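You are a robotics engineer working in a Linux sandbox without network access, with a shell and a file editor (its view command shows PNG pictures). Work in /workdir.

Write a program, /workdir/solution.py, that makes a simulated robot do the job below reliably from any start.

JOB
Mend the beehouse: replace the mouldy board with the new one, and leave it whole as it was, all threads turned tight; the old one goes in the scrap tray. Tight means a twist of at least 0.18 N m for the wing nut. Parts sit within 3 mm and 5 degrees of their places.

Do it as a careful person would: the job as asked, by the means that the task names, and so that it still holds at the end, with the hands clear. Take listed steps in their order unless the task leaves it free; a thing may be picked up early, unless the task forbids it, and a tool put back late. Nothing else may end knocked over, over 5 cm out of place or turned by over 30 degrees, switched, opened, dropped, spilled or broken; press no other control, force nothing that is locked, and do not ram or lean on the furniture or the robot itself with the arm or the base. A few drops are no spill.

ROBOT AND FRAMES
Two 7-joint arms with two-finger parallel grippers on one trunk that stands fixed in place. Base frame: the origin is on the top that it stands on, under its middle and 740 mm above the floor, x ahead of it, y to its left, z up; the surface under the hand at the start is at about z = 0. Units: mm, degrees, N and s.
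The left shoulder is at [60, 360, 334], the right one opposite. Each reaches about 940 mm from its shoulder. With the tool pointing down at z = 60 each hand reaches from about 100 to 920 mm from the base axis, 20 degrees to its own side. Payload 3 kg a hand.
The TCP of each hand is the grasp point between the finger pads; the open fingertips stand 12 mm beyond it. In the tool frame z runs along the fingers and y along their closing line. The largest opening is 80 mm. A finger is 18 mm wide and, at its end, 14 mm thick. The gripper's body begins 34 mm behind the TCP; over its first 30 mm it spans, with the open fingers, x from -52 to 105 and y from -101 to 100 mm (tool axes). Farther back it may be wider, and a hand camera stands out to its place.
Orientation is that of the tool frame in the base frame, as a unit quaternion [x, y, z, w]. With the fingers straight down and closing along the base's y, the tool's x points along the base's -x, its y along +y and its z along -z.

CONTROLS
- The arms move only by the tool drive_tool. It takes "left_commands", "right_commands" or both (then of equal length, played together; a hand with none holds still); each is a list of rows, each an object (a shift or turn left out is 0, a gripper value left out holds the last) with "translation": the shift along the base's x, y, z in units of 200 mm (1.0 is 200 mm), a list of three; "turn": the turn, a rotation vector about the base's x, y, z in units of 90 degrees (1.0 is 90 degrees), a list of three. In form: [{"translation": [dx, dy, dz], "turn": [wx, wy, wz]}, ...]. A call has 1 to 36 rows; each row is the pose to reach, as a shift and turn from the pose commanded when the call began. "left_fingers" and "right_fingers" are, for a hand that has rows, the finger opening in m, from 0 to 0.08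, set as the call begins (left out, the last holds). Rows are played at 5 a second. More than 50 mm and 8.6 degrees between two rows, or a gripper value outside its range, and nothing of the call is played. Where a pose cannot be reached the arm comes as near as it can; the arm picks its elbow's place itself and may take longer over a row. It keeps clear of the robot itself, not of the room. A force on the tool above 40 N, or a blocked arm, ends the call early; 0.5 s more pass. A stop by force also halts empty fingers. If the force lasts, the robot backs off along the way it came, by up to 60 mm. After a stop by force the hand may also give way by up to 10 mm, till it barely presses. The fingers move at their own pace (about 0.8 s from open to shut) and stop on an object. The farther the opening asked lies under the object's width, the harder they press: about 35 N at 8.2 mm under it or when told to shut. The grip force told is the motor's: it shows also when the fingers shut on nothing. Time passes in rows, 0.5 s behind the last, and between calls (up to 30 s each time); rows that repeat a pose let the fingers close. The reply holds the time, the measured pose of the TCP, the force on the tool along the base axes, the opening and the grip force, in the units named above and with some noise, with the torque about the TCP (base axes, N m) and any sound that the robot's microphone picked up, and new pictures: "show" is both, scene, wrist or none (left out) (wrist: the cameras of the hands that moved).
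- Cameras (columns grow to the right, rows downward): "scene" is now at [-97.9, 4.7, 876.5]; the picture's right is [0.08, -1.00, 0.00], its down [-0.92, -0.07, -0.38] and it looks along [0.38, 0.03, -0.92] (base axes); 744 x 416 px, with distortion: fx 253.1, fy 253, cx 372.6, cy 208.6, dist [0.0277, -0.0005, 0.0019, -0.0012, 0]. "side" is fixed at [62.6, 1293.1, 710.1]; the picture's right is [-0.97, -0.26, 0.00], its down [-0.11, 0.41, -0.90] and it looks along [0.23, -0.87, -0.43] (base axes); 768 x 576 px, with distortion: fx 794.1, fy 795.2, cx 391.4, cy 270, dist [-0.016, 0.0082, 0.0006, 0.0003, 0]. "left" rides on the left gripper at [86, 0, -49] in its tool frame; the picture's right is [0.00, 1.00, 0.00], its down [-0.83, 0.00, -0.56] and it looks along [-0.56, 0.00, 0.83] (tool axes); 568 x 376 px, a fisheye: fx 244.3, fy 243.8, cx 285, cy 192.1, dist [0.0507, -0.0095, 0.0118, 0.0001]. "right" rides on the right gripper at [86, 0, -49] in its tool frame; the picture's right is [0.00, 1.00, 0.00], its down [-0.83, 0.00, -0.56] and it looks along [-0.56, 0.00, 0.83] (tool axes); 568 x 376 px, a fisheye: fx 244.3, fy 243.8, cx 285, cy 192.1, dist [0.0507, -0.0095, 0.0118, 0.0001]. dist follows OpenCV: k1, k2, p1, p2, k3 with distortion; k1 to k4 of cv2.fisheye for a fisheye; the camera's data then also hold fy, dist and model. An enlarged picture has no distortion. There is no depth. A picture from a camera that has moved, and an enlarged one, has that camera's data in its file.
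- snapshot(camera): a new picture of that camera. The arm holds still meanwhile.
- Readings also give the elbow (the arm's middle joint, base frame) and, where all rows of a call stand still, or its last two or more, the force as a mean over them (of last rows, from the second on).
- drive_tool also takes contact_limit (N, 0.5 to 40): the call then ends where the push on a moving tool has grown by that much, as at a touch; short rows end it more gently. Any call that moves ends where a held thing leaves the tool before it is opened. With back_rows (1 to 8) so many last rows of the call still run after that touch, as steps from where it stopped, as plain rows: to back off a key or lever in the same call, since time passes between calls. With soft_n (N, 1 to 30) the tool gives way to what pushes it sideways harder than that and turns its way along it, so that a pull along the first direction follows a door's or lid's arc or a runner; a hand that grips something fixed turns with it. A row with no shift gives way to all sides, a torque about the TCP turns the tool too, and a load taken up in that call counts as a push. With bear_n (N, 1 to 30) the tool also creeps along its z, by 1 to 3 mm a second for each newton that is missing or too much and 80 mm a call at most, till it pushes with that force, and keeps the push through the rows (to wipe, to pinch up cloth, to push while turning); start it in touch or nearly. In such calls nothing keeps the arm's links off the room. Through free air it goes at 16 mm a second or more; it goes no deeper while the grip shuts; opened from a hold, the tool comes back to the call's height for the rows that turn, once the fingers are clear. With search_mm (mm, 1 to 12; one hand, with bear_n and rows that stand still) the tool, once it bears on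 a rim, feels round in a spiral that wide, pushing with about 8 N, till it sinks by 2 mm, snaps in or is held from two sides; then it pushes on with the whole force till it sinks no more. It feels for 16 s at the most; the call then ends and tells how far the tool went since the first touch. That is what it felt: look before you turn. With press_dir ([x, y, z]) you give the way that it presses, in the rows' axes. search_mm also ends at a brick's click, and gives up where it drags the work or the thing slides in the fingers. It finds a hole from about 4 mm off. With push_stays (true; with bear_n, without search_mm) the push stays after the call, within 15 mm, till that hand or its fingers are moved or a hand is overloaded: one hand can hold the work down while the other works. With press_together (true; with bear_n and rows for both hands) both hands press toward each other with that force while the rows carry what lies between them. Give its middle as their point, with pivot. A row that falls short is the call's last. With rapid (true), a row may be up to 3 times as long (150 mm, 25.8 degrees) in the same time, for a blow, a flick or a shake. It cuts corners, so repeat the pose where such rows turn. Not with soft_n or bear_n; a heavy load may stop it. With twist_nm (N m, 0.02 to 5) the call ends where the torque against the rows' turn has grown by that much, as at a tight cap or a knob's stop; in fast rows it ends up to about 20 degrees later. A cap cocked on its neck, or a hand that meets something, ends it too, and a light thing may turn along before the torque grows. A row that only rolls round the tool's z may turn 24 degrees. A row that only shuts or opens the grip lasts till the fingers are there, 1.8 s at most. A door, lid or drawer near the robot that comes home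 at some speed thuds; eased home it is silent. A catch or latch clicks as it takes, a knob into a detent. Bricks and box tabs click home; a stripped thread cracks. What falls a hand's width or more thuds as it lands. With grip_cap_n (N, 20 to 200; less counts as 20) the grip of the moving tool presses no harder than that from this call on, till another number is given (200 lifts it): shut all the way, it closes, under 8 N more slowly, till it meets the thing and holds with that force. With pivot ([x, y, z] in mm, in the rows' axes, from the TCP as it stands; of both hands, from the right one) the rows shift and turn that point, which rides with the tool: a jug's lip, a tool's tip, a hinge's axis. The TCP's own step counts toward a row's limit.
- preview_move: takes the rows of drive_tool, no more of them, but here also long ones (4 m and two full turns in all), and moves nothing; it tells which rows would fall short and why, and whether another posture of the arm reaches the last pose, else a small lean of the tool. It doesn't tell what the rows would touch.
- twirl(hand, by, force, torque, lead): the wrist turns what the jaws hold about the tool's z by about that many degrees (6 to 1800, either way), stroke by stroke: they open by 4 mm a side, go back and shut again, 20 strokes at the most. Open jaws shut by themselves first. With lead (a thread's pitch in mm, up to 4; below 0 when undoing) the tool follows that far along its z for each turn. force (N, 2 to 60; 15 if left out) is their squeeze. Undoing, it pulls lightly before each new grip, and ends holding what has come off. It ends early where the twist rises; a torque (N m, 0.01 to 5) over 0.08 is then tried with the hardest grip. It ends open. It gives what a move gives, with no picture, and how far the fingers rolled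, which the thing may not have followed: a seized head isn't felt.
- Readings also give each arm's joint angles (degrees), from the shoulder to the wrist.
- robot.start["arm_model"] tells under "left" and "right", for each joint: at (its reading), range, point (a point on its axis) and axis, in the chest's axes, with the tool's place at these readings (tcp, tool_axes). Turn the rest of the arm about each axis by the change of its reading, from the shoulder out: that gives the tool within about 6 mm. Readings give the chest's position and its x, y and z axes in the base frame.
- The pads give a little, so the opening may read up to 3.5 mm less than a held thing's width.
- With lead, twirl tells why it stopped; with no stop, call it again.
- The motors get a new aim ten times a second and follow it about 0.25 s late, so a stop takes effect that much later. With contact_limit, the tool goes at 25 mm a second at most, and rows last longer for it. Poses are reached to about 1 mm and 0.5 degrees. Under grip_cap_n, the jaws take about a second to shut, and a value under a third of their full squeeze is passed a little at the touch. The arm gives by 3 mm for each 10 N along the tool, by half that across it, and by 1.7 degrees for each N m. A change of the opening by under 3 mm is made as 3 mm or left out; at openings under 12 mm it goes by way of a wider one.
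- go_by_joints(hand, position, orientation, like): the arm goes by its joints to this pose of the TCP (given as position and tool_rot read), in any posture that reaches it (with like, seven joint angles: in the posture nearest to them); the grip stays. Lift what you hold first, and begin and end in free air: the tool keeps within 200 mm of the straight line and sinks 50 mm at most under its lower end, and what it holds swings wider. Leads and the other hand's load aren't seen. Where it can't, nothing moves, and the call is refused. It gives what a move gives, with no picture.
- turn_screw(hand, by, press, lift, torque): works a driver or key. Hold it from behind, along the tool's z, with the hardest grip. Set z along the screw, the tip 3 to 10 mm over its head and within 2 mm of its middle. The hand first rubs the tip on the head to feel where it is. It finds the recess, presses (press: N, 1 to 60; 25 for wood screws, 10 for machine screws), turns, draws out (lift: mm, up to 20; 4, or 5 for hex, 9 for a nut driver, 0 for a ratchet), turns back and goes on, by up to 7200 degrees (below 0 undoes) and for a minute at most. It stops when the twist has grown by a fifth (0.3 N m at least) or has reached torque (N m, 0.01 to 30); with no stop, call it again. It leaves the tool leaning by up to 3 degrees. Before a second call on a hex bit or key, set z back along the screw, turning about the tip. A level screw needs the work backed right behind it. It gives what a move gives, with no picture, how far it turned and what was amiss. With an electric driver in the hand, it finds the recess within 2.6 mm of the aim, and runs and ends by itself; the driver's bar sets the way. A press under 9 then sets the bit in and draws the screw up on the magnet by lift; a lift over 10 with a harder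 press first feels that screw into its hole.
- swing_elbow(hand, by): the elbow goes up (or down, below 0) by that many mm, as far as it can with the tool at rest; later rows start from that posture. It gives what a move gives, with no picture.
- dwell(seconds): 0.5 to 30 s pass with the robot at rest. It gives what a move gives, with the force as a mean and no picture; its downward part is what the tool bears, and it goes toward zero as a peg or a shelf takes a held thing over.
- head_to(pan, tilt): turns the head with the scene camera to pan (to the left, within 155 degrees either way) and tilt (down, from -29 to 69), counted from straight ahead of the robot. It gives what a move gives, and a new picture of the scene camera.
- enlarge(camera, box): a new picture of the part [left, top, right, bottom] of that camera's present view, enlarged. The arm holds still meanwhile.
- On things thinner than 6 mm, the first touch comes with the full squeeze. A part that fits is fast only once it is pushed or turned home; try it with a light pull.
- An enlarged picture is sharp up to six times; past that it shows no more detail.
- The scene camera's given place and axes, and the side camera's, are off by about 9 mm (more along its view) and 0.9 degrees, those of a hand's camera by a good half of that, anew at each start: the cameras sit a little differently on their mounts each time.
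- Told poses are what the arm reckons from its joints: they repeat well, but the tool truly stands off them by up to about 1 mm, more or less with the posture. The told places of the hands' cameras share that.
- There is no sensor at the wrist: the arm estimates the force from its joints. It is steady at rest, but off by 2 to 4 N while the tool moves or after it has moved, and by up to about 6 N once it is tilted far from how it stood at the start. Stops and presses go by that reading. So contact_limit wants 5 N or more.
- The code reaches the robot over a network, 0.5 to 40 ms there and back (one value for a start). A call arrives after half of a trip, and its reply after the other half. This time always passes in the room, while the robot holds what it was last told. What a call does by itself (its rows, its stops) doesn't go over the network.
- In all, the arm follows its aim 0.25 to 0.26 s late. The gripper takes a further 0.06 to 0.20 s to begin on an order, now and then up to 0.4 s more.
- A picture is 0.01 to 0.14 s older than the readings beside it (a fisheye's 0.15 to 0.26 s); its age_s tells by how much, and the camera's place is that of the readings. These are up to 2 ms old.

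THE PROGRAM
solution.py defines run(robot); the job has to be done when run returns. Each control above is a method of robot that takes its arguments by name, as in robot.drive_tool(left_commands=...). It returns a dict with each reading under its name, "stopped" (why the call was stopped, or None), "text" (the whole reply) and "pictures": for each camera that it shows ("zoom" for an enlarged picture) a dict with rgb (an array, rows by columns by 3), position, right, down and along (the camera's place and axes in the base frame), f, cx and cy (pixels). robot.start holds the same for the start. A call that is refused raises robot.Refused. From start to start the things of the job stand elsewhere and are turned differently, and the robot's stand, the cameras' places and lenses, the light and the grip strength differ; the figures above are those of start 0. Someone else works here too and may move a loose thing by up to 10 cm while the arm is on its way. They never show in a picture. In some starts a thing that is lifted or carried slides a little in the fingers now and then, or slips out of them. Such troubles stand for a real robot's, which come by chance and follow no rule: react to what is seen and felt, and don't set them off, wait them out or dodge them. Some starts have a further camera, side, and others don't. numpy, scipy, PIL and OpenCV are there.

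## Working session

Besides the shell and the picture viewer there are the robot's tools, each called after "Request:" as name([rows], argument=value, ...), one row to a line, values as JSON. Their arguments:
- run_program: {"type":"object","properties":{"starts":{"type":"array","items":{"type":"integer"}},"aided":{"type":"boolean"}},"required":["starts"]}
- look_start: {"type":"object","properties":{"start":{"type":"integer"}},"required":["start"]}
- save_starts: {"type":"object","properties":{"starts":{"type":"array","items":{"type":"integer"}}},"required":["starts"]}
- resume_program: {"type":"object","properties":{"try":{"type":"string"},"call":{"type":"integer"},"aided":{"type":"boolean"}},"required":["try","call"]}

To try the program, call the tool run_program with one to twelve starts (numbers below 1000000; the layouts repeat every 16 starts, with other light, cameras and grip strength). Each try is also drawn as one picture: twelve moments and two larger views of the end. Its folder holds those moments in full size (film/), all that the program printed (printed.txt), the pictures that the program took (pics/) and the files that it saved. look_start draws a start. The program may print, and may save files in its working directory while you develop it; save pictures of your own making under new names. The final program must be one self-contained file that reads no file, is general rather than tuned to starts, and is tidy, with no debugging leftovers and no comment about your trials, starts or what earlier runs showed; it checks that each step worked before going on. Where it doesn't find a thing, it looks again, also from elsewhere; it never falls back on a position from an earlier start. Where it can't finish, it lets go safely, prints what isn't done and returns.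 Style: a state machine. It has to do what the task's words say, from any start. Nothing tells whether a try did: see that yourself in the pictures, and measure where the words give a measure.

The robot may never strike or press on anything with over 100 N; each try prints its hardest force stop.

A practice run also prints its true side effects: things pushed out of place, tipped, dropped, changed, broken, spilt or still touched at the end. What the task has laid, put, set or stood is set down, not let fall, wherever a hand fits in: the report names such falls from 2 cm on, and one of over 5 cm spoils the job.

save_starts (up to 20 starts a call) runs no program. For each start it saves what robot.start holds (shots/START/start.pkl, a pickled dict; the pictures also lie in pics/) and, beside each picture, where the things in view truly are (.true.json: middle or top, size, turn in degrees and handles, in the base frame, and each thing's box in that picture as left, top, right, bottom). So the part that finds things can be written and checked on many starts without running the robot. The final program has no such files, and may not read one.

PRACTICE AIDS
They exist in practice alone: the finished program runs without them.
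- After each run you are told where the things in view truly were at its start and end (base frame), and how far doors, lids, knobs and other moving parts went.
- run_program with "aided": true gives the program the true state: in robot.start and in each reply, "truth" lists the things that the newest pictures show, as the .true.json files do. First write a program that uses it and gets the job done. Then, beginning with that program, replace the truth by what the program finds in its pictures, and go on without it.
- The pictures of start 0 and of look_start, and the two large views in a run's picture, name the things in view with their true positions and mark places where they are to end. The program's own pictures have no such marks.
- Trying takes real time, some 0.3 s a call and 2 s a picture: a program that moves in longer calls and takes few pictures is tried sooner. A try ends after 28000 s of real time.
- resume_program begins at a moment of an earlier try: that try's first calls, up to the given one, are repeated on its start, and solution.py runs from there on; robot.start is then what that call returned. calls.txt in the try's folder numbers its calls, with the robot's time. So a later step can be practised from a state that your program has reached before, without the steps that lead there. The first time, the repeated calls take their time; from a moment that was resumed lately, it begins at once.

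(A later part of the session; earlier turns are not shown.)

View /workdir/v/a.png

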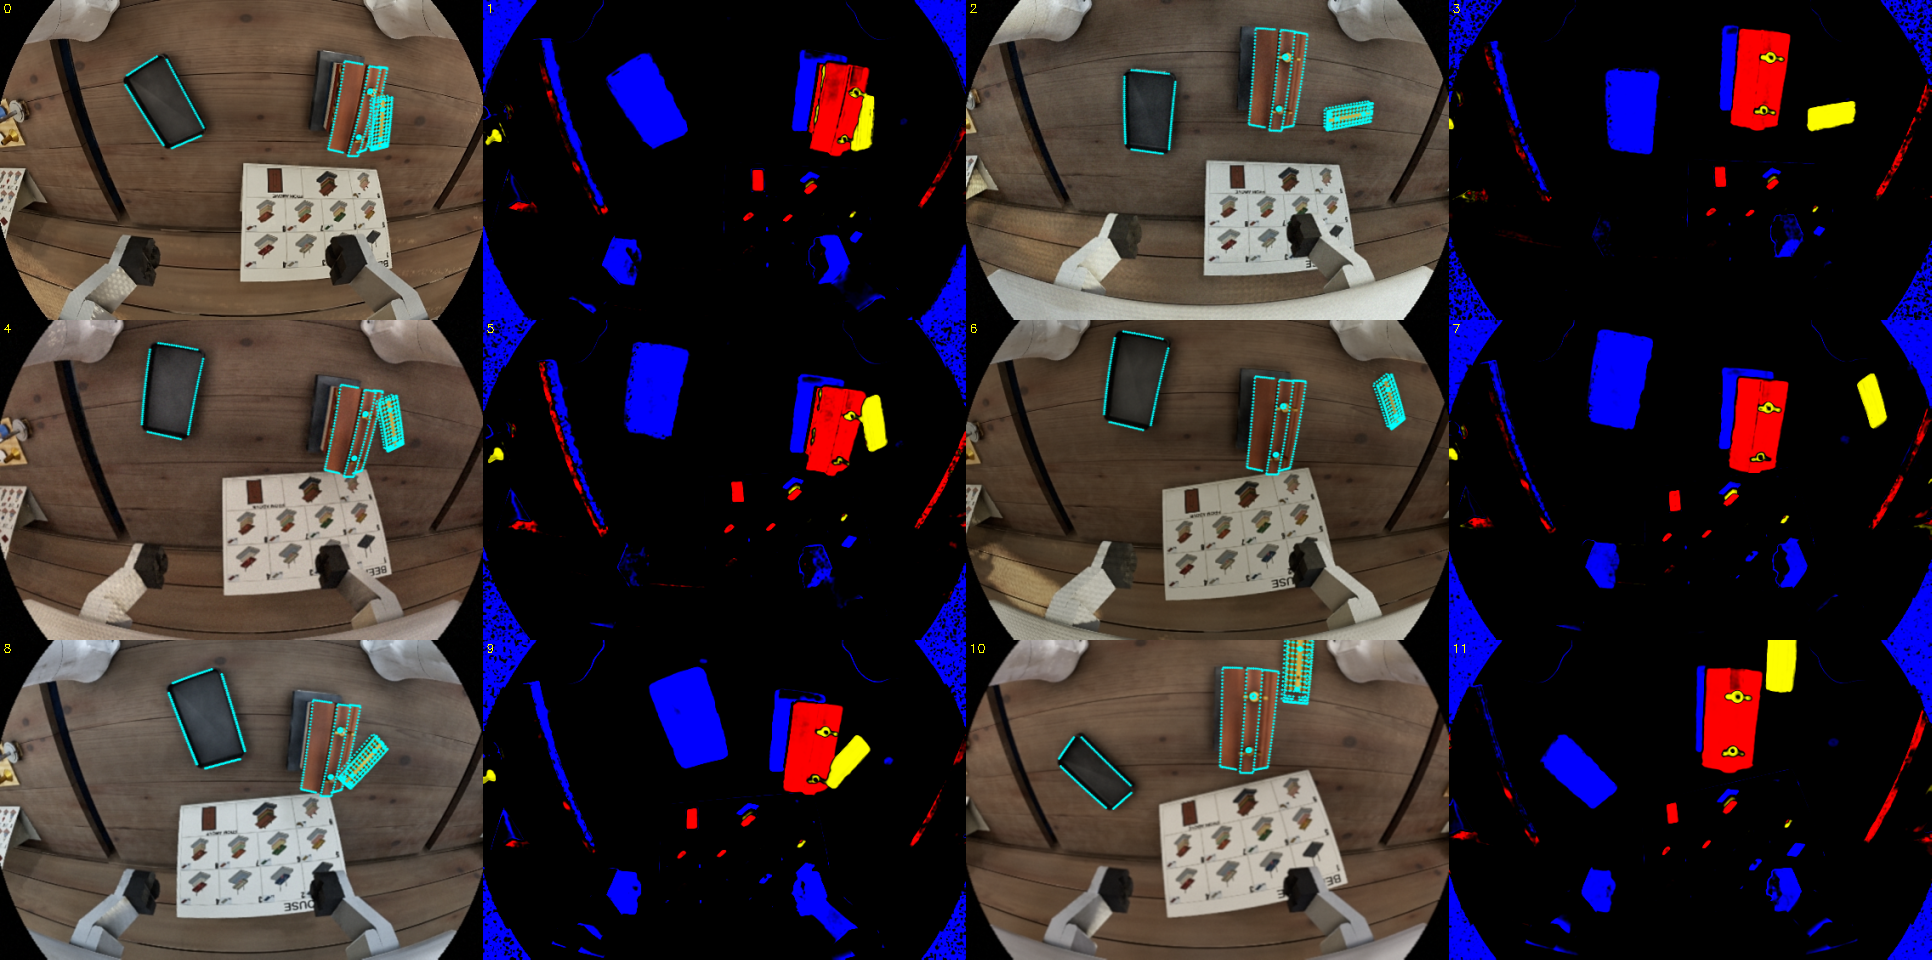

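```bash
cd /workdir && ls && cat src/a_geometry.py
```

```text
__pycache__
cal.pkl
core.py
dev.py
exp1.py
fing.pkl
mont.py
mounts.pkl
off.py
pics
runs
shots
solution.py
src
start0
sumry.py
t1.py
t10.py
t2.py
t3.py
t4.py
t5.py
t6.py
t7.py
t8.py
t9.py
tq.py
v
vis.py
import cv2
import numpy as np
from scipy.spatial.transform import Rotation

# ---------------------------------------------------------------- geometry
# Poses are 4 x 4 matrices; lengths are in mm and angles in degrees.

inv = np.linalg.inv
norm = np.linalg.norm


def frame(place=(0, 0, 0), turn=(0, 0, 0)):
    pose = np.eye(4)
    pose[:3, :3] = cv2.Rodrigues(np.radians(np.array(turn, float)))[0]
    pose[:3, 3] = place
    return pose


def flat(x=0, y=0, z=0, yaw=0):
    return frame((x, y, z), (0, 0, yaw))


def nudge(v):
    return frame(v[:3], v[3:6])


def raised(pose, by):
    return flat(z=by) @ pose


def at_height(pose, z):
    return raised(pose, z - pose[2, 3])


def carry(pose, points):
    return np.asarray(points, float) @ pose[:3, :3].T + pose[:3, 3]


def turn_of(pose):
    return Rotation.from_matrix(pose[:3, :3]).as_rotvec(degrees=True)


def heading(pose):
    return np.degrees(np.arctan2(-pose[0, 1], pose[1, 1]))


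def wrap(angle, period=360):
    return (angle + period / 2) % period - period / 2


def apart(a, b):
    return norm(a[:2, 3] - b[:2, 3])


def grip(x=0, y=0, z=0, yaw=0, lean=0):
    """Tool pointing down. At yaw 0 its camera is on the -x side; a positive lean lifts the camera's side."""
    return flat(x, y, z, yaw) @ frame(turn=(0, 180 + lean, 0))


def steps(limit, step):
    return np.arange(-limit, limit + 1e-6, step)


def grid(*axes):
    return np.stack(np.meshgrid(*axes, indexing='ij'), -1).reshape(-1, len(axes)).astype(float)


def block(x, y, z, pose=np.eye(4)):
    """A box as (pose of its middle, half sizes), from its ranges along the axes of `pose`."""
    ranges = np.array([r if np.ndim(r) else (-r, r) for r in (x, y, z)], float)
    return pose @ frame(ranges.mean(1)), np.ptp(ranges, axis=1) / 2


def moved(pose, blocks):
    return [(pose @ middle, half) for middle, half in blocks]


def distance(blocks, points):
    """Distance of each point from the nearest of the boxes."""
    gaps = [norm(np.maximum(np.abs((points - m[:3, 3]) @ m[:3, :3]) - half, 0), axis=1) for m, half in blocks]
    return np.min(gaps, axis=0)


def hidden(blocks, eye, points):
    """Which points lie behind one of the boxes, seen from `eye`."""
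    behind = np.zeros(len(points), bool)
    for middle, half in blocks:
        start = (eye - middle[:3, 3]) @ middle[:3, :3]
        ray = (points - eye) @ middle[:3, :3] + 1e-9
        near, far = (-(half - .3) - start) / ray, (half - .3 - start) / ray
        enter, leave = np.minimum(near, far).max(1), np.maximum(near, far).min(1)
        behind |= (enter < leave) & (enter < 1) & (enter > 0)
    return behind


def lines(ends, step=4.0):
    """Points along straight edges, as rows of place and direction."""
    rows = []
    for a, b in np.array(ends, float):
        count = max(2, round(norm(b - a) / step))
        share = (np.arange(count)[:, None] + .5) / count
        rows.append(np.hstack([a + share * (b - a), np.tile((b - a) / norm(b - a), (count, 1))]))
    return np.vstack(rows)


def circle(x, y, z, radius, count=12):
    angle = np.arange(count) * 2 * np.pi / count
    c, s, zero = np.cos(angle), np.sin(angle), np.zeros(count)
    return np.stack([x + radius * c, y + radius * s, z + zero, -s, c, zero], 1)


def outline(x, y, z, step=4.0, corner=0):
    ends = [((s * x, corner - y, z), (s * x, y - corner, z)) for s in (1, -1)]
    return lines(ends + [((corner - x, s * y, z), (x - corner, s * y, z)) for s in (1, -1)], step)


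def mirrored(edges, axis):
    flip = np.ones(6)
    flip[[axis, axis + 3]] = -1
    return np.vstack([edges, edges * flip])


def carried(pose, edges):
    return np.hstack([carry(pose, edges[:, :3]), edges[:, 3:] @ pose[:3, :3].T])


def flanks(x, radius, low, high, eye, step=2.0):
    """The two contour lines of an upright cylinder, seen from `eye`."""
    towards = np.array([eye[0] - x, eye[1]])
    side = radius * np.array([-towards[1], towards[0]]) / (norm(towards) + 1e-9)
    return lines([((x + u, v, low), (x + u, v, high)) for u, v in (side, -side)], step)
```

```bash
cd /workdir && cat src/b_vision.py && cat src/c_things.py
```

```text
# ---------------------------------------------------------------- pictures

CAMERA = frame((86, 0, -49), (0, -34.2, 0)) @ flat(yaw=90)
DIRECTIONS = 12


class View:
    """One picture of a hand camera, with the pose of the tool and of the camera."""

    def __init__(self, picture, place, gap, mount):
        self.picture, self.gap = picture, gap
        axes = np.stack([picture['right'], picture['down'], picture['along']], 1)
        self.tool = frame(place)
        self.tool[:3, :3] = Rotation.from_matrix(axes @ CAMERA[:3, :3].T).as_matrix()
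        self.set_mount(mount)
        rgb = picture['rgb'].astype(np.float32) / 255
        self.image = cv2.GaussianBlur(np.sqrt(rgb + .02), (0, 0), .7)
        self.logs = np.log(cv2.GaussianBlur(rgb, (0, 0), 1.0) + .012)
        self.ridges = {}

    def set_mount(self, mount):
        self.camera = self.tool @ mount
        self.eye = self.camera[:3, 3]

    def pixels(self, points, camera=None):
        camera = self.camera if camera is None else camera
        p = self.picture
        x, y, z = np.moveaxis((points - camera[:3, 3]) @ camera[:3, :3], -1, 0)
        if p.get('model') == 'fisheye':
            radius = np.hypot(x, y) + 1e-9
            angle = np.minimum(np.arctan2(radius, z), 1.6)
            scale = angle * np.polyval([*p['dist'][3::-1], 1], angle * angle) / radius
        else:
            scale = 1 / np.maximum(z, 1e-3)
        return np.stack([p['cx'] + p['f'] * scale * x, p['cy'] + p.get('fy', p['f']) * scale * y], -1)

    def frames(self, uv):
        """Which pixels lie inside the picture and its lens circle."""
        height, width = self.image.shape[:2]
        inside = (uv > 3).all(-1) & (uv < (width - 4, height - 4)).all(-1)
        if self.picture.get('model') == 'fisheye':
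            inside &= norm(uv - (self.picture['cx'], self.picture['cy']), axis=-1) < 272
        return inside

    def sees(self, points, blocks):
        return self.frames(self.pixels(points)) & ~hidden(blocks, self.eye, points)

    def sample(self, image, uv):
        """Values of `image` (rows, columns, ...) at the nearest pixels."""
        height, width = image.shape[:2]
        return image[np.clip(uv[..., 1] + .5, 0, height - 1).astype(int), np.clip(uv[..., 0] + .5, 0, width - 1).astype(int)]

    def normals(self, edges, camera=None):
        uv = self.pixels(edges[:, :3], camera)
        along = self.pixels(edges[:, :3] + .1 * edges[:, 3:], camera) - uv
        return uv, along[:, ::-1] * (1, -1) / (norm(along, axis=1)[:, None] + 1e-9)

    def edge_map(self, blur):
        """How clearly there is an edge across each of a few directions, 0 to 1, per pixel."""
        if blur not in self.ridges:
            dx, dy = (cv2.Scharr(self.image, -1, *order, scale=1 / 16) for order in ((1, 0), (0, 1)))
            angles = np.arange(DIRECTIONS) * np.pi / DIRECTIONS
            slope = np.stack([norm(dx * np.float32(np.cos(a)) + dy * np.float32(np.sin(a)), axis=2) for a in angles], -1)
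            slope = np.maximum(slope - np.roll(slope, DIRECTIONS // 2, -1) - .006, 0)
            self.ridges[blur] = cv2.GaussianBlur(slope / (slope + .05), (0, 0), blur)
        return self.ridges[blur]

    def support(self, edges, shifts, blur, camera=None):
        """Mean edge strength under the model, for each shift of it."""
        normal = self.normals(edges, camera)[1]
        way = np.round(np.arctan2(normal[:, 1], normal[:, 0]) * DIRECTIONS / np.pi).astype(int) % DIRECTIONS
        strength = self.edge_map(blur)
        uv = self.pixels(edges[:, :3] + shifts[:, None], camera)
        uv = np.clip(uv + .5, 0, (strength.shape[1] - 1, strength.shape[0] - 1)).astype(int)
        return strength[uv[..., 1], uv[..., 0], way].mean(1)

    def nearest_edges(self, edges, reach, camera=None):
        """For each model point the best picture edge within `reach` pixels: place, normal and weight."""
        uv, normal = self.normals(edges, camera)
        offsets = steps(reach + 1, .5)
        spots = (uv[:, None, None] + offsets[:, None, None] * normal[:, None, None]
                 + steps(1.5, 1.5)[:, None] * (normal[:, ::-1] * (-1, 1))[:, None, None])
        spots = spots.astype(np.float32).reshape(len(uv), -1, 2)
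        profile = cv2.remap(self.image, spots, None, cv2.INTER_CUBIC, borderMode=cv2.BORDER_REPLICATE)
        profile = profile.reshape(len(uv), -1, 3, 3).mean(2)
        slope = norm(profile[:, 2:] - profile[:, :-2], axis=2)
        before, here, after, offsets = slope[:, :-2], slope[:, 1:-1], slope[:, 2:], offsets[2:-2]
        merit = np.sqrt(here) * ((here >= before) & (here > after)) * np.exp(-.7 * (offsets / reach) ** 2)
        best = np.arange(len(uv)), merit.argmax(1)
        bend = np.minimum(before[best] - 2 * here[best] + after[best], -1e-9)
        offset = offsets[best[1]] + np.clip(.25 * (before[best] - after[best]) / bend, -.5, .5)
        weight = (merit[best] > 0) * self.frames(uv) * np.clip((here[best] - .008) / .03, 0, 1)
        return uv + offset[:, None] * normal, normal, weight


def fit_edges(model, spread, reaches):
    """Fits parameters, each with a prior `spread` about zero, to the picture edges.

    model(x) lists (view, camera pose, edges). Returns x and the share of edge points that were met.
    """
    x = np.zeros(len(spread))
    prior = np.diag(1 / np.square(spread, dtype=float))
    for reach in reaches:
        found = [view.nearest_edges(edges, reach, camera) for view, camera, edges in model(x)]
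        weight = np.concatenate([f[2] for f in found])

        def misses(y):
            return np.concatenate([((view.pixels(edges[:, :3], camera) - uv) * normal).sum(1)
                                   for (view, camera, edges), (uv, normal, _) in zip(model(y), found)])

        miss = misses(x)
        slopes = np.stack([(misses(x + .01 * e) - miss) / .01 for e in np.eye(len(x))], 1)
        for tolerance in (reach / 2, reach / 3, reach / 4):
            trust = weight / (1 + (miss / tolerance) ** 2)
            step = -np.linalg.solve(slopes.T * trust @ slopes + prior, slopes.T @ (trust * miss) + prior @ x)
            x, miss = x + step, miss + slopes @ step
    return x, np.mean((np.abs(miss) < .8) & (weight > .25))


# Edges of one finger (tool axes, y from the pad's face) and of the hand's body, as the hand camera sees them.
FINGER_EDGES = lines([((10.8, 8.1, 6.1), (10.8, 8.1, -6.2)), ((10.6, 13, 6), (10.6, 13.1, -6.3)),
                      ((10.7, 14.5, -7.4), (12.1, 23.1, -22.3)), ((10.9, 24.9, -24.4), (10.8, 24.9, -31)),
                      ((10, 6.8, -7.3), (-4.5, 6.8, -7.4)), ((-7.3, 7.7, -8.2), (-8.2, 13.1, -17.3)),
                      ((-7.3, 1.4, -6.5), (-7.4, 5.9, -6.5)), ((8, 2.1, 9.8), (8.9, 11, 9.4))], 1.2)
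BODY_EDGE = lines([((15.1, -60, -34.9), (15.1, 60, -34.9))], 8)
MOUNT_SPREAD = [6, 6, 6, .4, .4, .4]


def finger_edges(view):
    fingers = mirrored(carried(flat(y=view.gap / 2), FINGER_EDGES), 1)
    return carried(view.tool, np.vstack([fingers, BODY_EDGE]))


def mount_from_fingers(view):
    """Where the camera truly sits on the hand, and the share of finger edges that agree with it."""
    edges, shift = finger_edges(view), np.zeros(3)
    for limit, step, blur in ((15, 1.5, 4), (2, .5, 1.5)):
        shifts = shift + grid(*[steps(limit, step)] * 3)
        shift = shifts[view.support(edges, -shifts @ view.tool[:3, :3].T, blur, view.tool @ CAMERA).argmax()]
    rough = frame(shift) @ CAMERA
    x, share = fit_edges(lambda x: [(view, view.tool @ rough @ nudge(x), edges)], MOUNT_SPREAD, (5, 3, 2, 2))
    return rough @ nudge(x), share
# ---------------------------------------------------------------- things
# A part's frame lies in the middle of its underside, with x along its length.

ROD_X, ROD_TOP, FOOT_TOP, TRAY_FLOOR = 45, 161, 22, 4


class Shape:
    """Visible edges, solid boxes, and the top face by whose colour the shape is sought."""

    def __init__(self, half, height, edges, blocks, period, face=None, border=8, upright=()):
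        self.half, self.height, self.blocks, self.period, self.upright = half, height, blocks, period, upright
        self.fixed_edges = edges
        self.face, x, y = face or (flat(z=height), *half)
        self.inside = carry(self.face, grid(np.linspace(-.92, .92, 9) * x, np.linspace(-.88, .88, 5) * y, [0]))
        self.outside = carry(self.face, outline(x + border, y + border, 0, (x + y + 2 * border) / 10)[:, :3])
        self.skin = np.vstack([carry(m, grid(*[np.linspace(-h, h, int(h / (5 + max(half) / 25)) + 2) for h in size]))
                               for m, size in blocks])

    def edges(self, eye):
        return np.vstack([self.fixed_edges] + [flanks(*cylinder, eye) for cylinder in self.upright])


def board_shape():
    """Four grooves run from the open end at -x to an end wall at +x."""
    sides = [((-75, y, 16), (67.5, y, 16)) for y in (7.3, 14.8, 18.2, 25.7)]
    ends = [((-75, a, 16), (-75, b, 16)) for a, b in ((0, 7.3), (14.8, 18.2), (25.7, 29))]
    ends += [((67.5, a, 16), (67.5, b, 16)) for a, b in ((7.3, 14.8), (18.2, 25.7))] + [((75, 0, 16), (75, 29, 16))]
    half = np.vstack([lines(sides, 12), lines([((-75, 29, 16), (75, 29, 16))], 6), lines(ends, 2)])
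    edges = [mirrored(half, 1), mirrored(circle(ROD_X, 0, 16, 3.6, 16), 0), outline(75, 29, 0, 10)]
    return Shape((75, 29), 16, np.vstack(edges), [block(75, 29, (0, 16))], 360)


def roof_shape():
    quarter = np.vstack([lines([((0, 12, 30), (88, 12, 30)), ((0, 46, 4), (88, 46, 4))], 6),
                         lines([((88, 0, 30), (88, 12, 30)), ((88, 16, 16.7), (88, 46, 4))], 3)])
    edges = [mirrored(mirrored(quarter, 0), 1), mirrored(circle(ROD_X, 0, 30, 3.6, 16), 0)]
    blocks = [block(88, 46, (0, 4)), block(88, 28, (0, 11)), block(88, 12, (0, 30))]
    return Shape((88, 46), 30, np.vstack(edges), blocks, 180, (flat(z=8), 88, 46), 10)


def nut_shape():
    profile = [(4.7, 10.4), (12, 20), (18, 20), (18, 10.5)]
    wing = [((a, 2, b), (c, 2, d)) for (a, b), (c, d) in zip(profile, profile[1:])]
    wing = np.vstack([mirrored(lines(wing, 2), 1), lines([((x, -2, 20), (x, 2, 20)) for x in (12, 18)], 1.3)])
    rim = circle(0, 0, 10.4, 7.4, 28)
    edges = [mirrored(wing, 0), rim[np.abs(rim[:, 1]) > 2.5], circle(0, 0, 10.4, 2.75, 16)]
    blocks = [block(5.2, 5.2, (0, 10), flat(yaw=yaw)) for yaw in (0, 45)] + [block(12, 2, (4, 11))]
    blocks += [block(x, 2, (10.5, 20)) for x in ((12, 18), (-18, -12))]
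    return Shape((18, 7.5), 20, np.vstack(edges), blocks, 180, (flat(z=11), 12, 4), 16, [(0, 7.4, 2, 9)])


def foot_shape():
    rods = (-ROD_X, ROD_X)
    edges = [outline(95, 54.7, FOOT_TOP, 5, 3)] + [circle(x, 0, ROD_TOP, 1.5, 8) for x in rods]
    blocks = [block(95, 55, (0, FOOT_TOP))] + [block((x - 2, x + 2), 2, (FOOT_TOP, ROD_TOP)) for x in rods]
    return Shape((95, 55), FOOT_TOP, np.vstack(edges), blocks, 360, upright=[(x, 3, 127, 157) for x in rods])


def tray_shape():
    walls = [block((s * 100, s * 104), 59, (0, 28)) for s in (1, -1)] + [block(104, (s * 55, s * 59), (0, 28)) for s in (1, -1)]
    return Shape((104, 59), 28, outline(104, 59, 28, 5, 14), walls + [block(100, 55, (0, TRAY_FLOOR))], 180,
                 (flat(z=24), 104, 59), 10)


def leaflet_shape():
    """A sheet that leans back towards +x, on its stand."""
    sheet = frame((-29, 0, 132.5), (0, -63, 0))
    blocks = [block(149, 210, (-4, 0), sheet), block((30, 97), 210, (0, 60)), block((30, 60), 210, (0, 200))]
    return Shape((97, 210), 265, carried(sheet, outline(148.5, 210, 0, 10)), blocks, 360, (sheet, 148.5, 210), 14)


BOARD, ROOF, NUT, FOOT, TRAY, LEAFLET = (make() for make in (board_shape, roof_shape, nut_shape, foot_shape, tray_shape, leaflet_shape))

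# Colours as log red/green, log blue/green and, where it tells, log brightness; all counted from the bench top's.
YELLOW, BRASS, TERRACOTTA = (-.03, -.68, 0), (.08, -.7, 0), (.34, -.16, 0)
BLACK, WHITE = (-.2, .19, -.7), (-.21, .15, .73)


class Thing:
    """A thing and what carries it: the bench (None), another thing or an arm."""

    def __init__(self, name, shape, *colours):
        self.name, self.shape, self.colours = name, shape, list(colours)
        self.carrier = self.offset = None

    @property
    def pose(self):
        return self.offset if self.carrier is None else self.carrier.pose @ self.offset

    def set(self, pose, carrier=None):
        self.carrier, self.offset = carrier, pose if carrier is None else inv(carrier.pose) @ pose

    def blocks(self):
        return moved(self.pose, self.shape.blocks)

    def edges(self, eye):
        return carried(self.pose, self.shape.edges(carry(inv(self.pose), eye)))


def tints(view, bench):
    """Each pixel's colour, counted from the bench top's."""
    red, green, blue = np.moveaxis(view.logs, -1, 0)
    return np.stack([red - green, blue - green, view.logs.max(-1)], -1) - np.float32(bench)


def bench_colour(view):
    """The colour that most of the bench top in this view has."""
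    uv = view.pixels(grid(steps(240, 15) + 380, steps(450, 15), [0]))
    colours = view.sample(tints(view, 0), uv[view.frames(uv)])
    return np.median(colours[colours[:, 0] > np.median(colours[:, 0])], 0)


def likeness(view, bench, colours):
    """0 to 1 per pixel: how well it matches one of the colours."""
    tint, best = tints(view, bench), 0
    for *hue, light in colours:
        size = norm(hue)
        along, across = tint[..., :2] @ np.float32(hue) / size, tint[..., :2] @ np.float32([-hue[1], hue[0]]) / size
        match = np.clip((along / size - .35) / .3, 0, 1) * np.exp(-(across / (.08 + .27 * np.abs(along))) ** 4)
        if light:
            match *= np.clip(tint[..., 2] / light * 3 + .2, 0, 1)
        best = np.maximum(best, match)
    return best


def seek(view, match, shape, places, blocks, yaws=None):
    """The pose, at one of the places, where the shape's top face best covers the matching pixels; and its score."""
    middles = places + (0, 0, shape.face[2, 3])
    places = places[view.sample(cv2.blur(match, (5, 5)), view.pixels(middles)) > .3]
    places = places[view.sees(places + (0, 0, shape.face[2, 3]), blocks)]
    best = None, 0
    for yaw in np.arange(-90, 90, 5) if yaws is None else yaws:
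        if len(places):
            uv = [view.pixels(carry(flat(yaw=yaw), points) + places[:, None]) for points in (shape.inside, shape.outside)]
            inside, outside = ((view.sample(match, u) * view.frames(u)).mean(1) for u in uv)
            score = inside - outside
            if score.max() > best[1]:
                best = flat(*places[score.argmax()], yaw), score.max()
    return best


def align(view, edges, pose, reach, swing, blocks):
    """The slide and turn on the level, about `pose`, that lays the edges on the picture's; and the share met."""
    edges = edges[view.sees(edges[:, :3], blocks)]
    if len(edges) < 25:
        return np.eye(4), 0
    centre = frame(pose[:3, 3])
    local = carried(inv(centre), edges)
    pitch = norm(edges[:, :3] - view.eye, axis=1).min() / view.picture['f']
    step = max(1.6 * pitch, reach / 9)
    shifts = grid(steps(step * np.ceil(reach / step), step), steps(step * np.ceil(reach / step), step), [0])
    turn = np.degrees(1.5 * step / norm(local[:, :2], axis=1).max())
    yaws = steps(turn * np.ceil(swing / turn), turn)
    scores = np.array([view.support(carried(centre @ flat(yaw=yaw), local), shifts, 1.0) for yaw in yaws])
    row, column = np.unravel_index(scores.argmax(), scores.shape)
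    start = centre @ flat(*shifts[column], yaws[row])
    x, share = fit_edges(lambda x: [(view, view.camera, carried(start @ flat(x[0], x[1], 0, x[2]), local))],
                         (3, 3, 5), (3, 2, 2))
    return start @ flat(x[0], x[1], 0, x[2]) @ inv(centre), share


def hand_blocks(gap):
    """The gripper, its camera and its flange, in tool axes."""
    fingers = [block(10, np.sort(s * (gap / 2 + np.array(y))), z)
               for s in (1, -1) for y, z in (((0, 14), (-8, 12)), ((6, 21), (-18, -8)), ((4, 25), (-34, -18)))]
    return fingers + [block(18, 101, (-50, -34)), block(27, 103, (-100, -50)), block((-52, -27), 17, (-84, -44)),
                      block((66, 106), 24, (-70, -34)), block((27, 90), 14, (-100, -66)), block(46, 46, (-170, -100))]


def own_blocks(view):
    """What of the hand stands in its camera's way."""
    return moved(view.tool, hand_blocks(view.gap)[:8])
```

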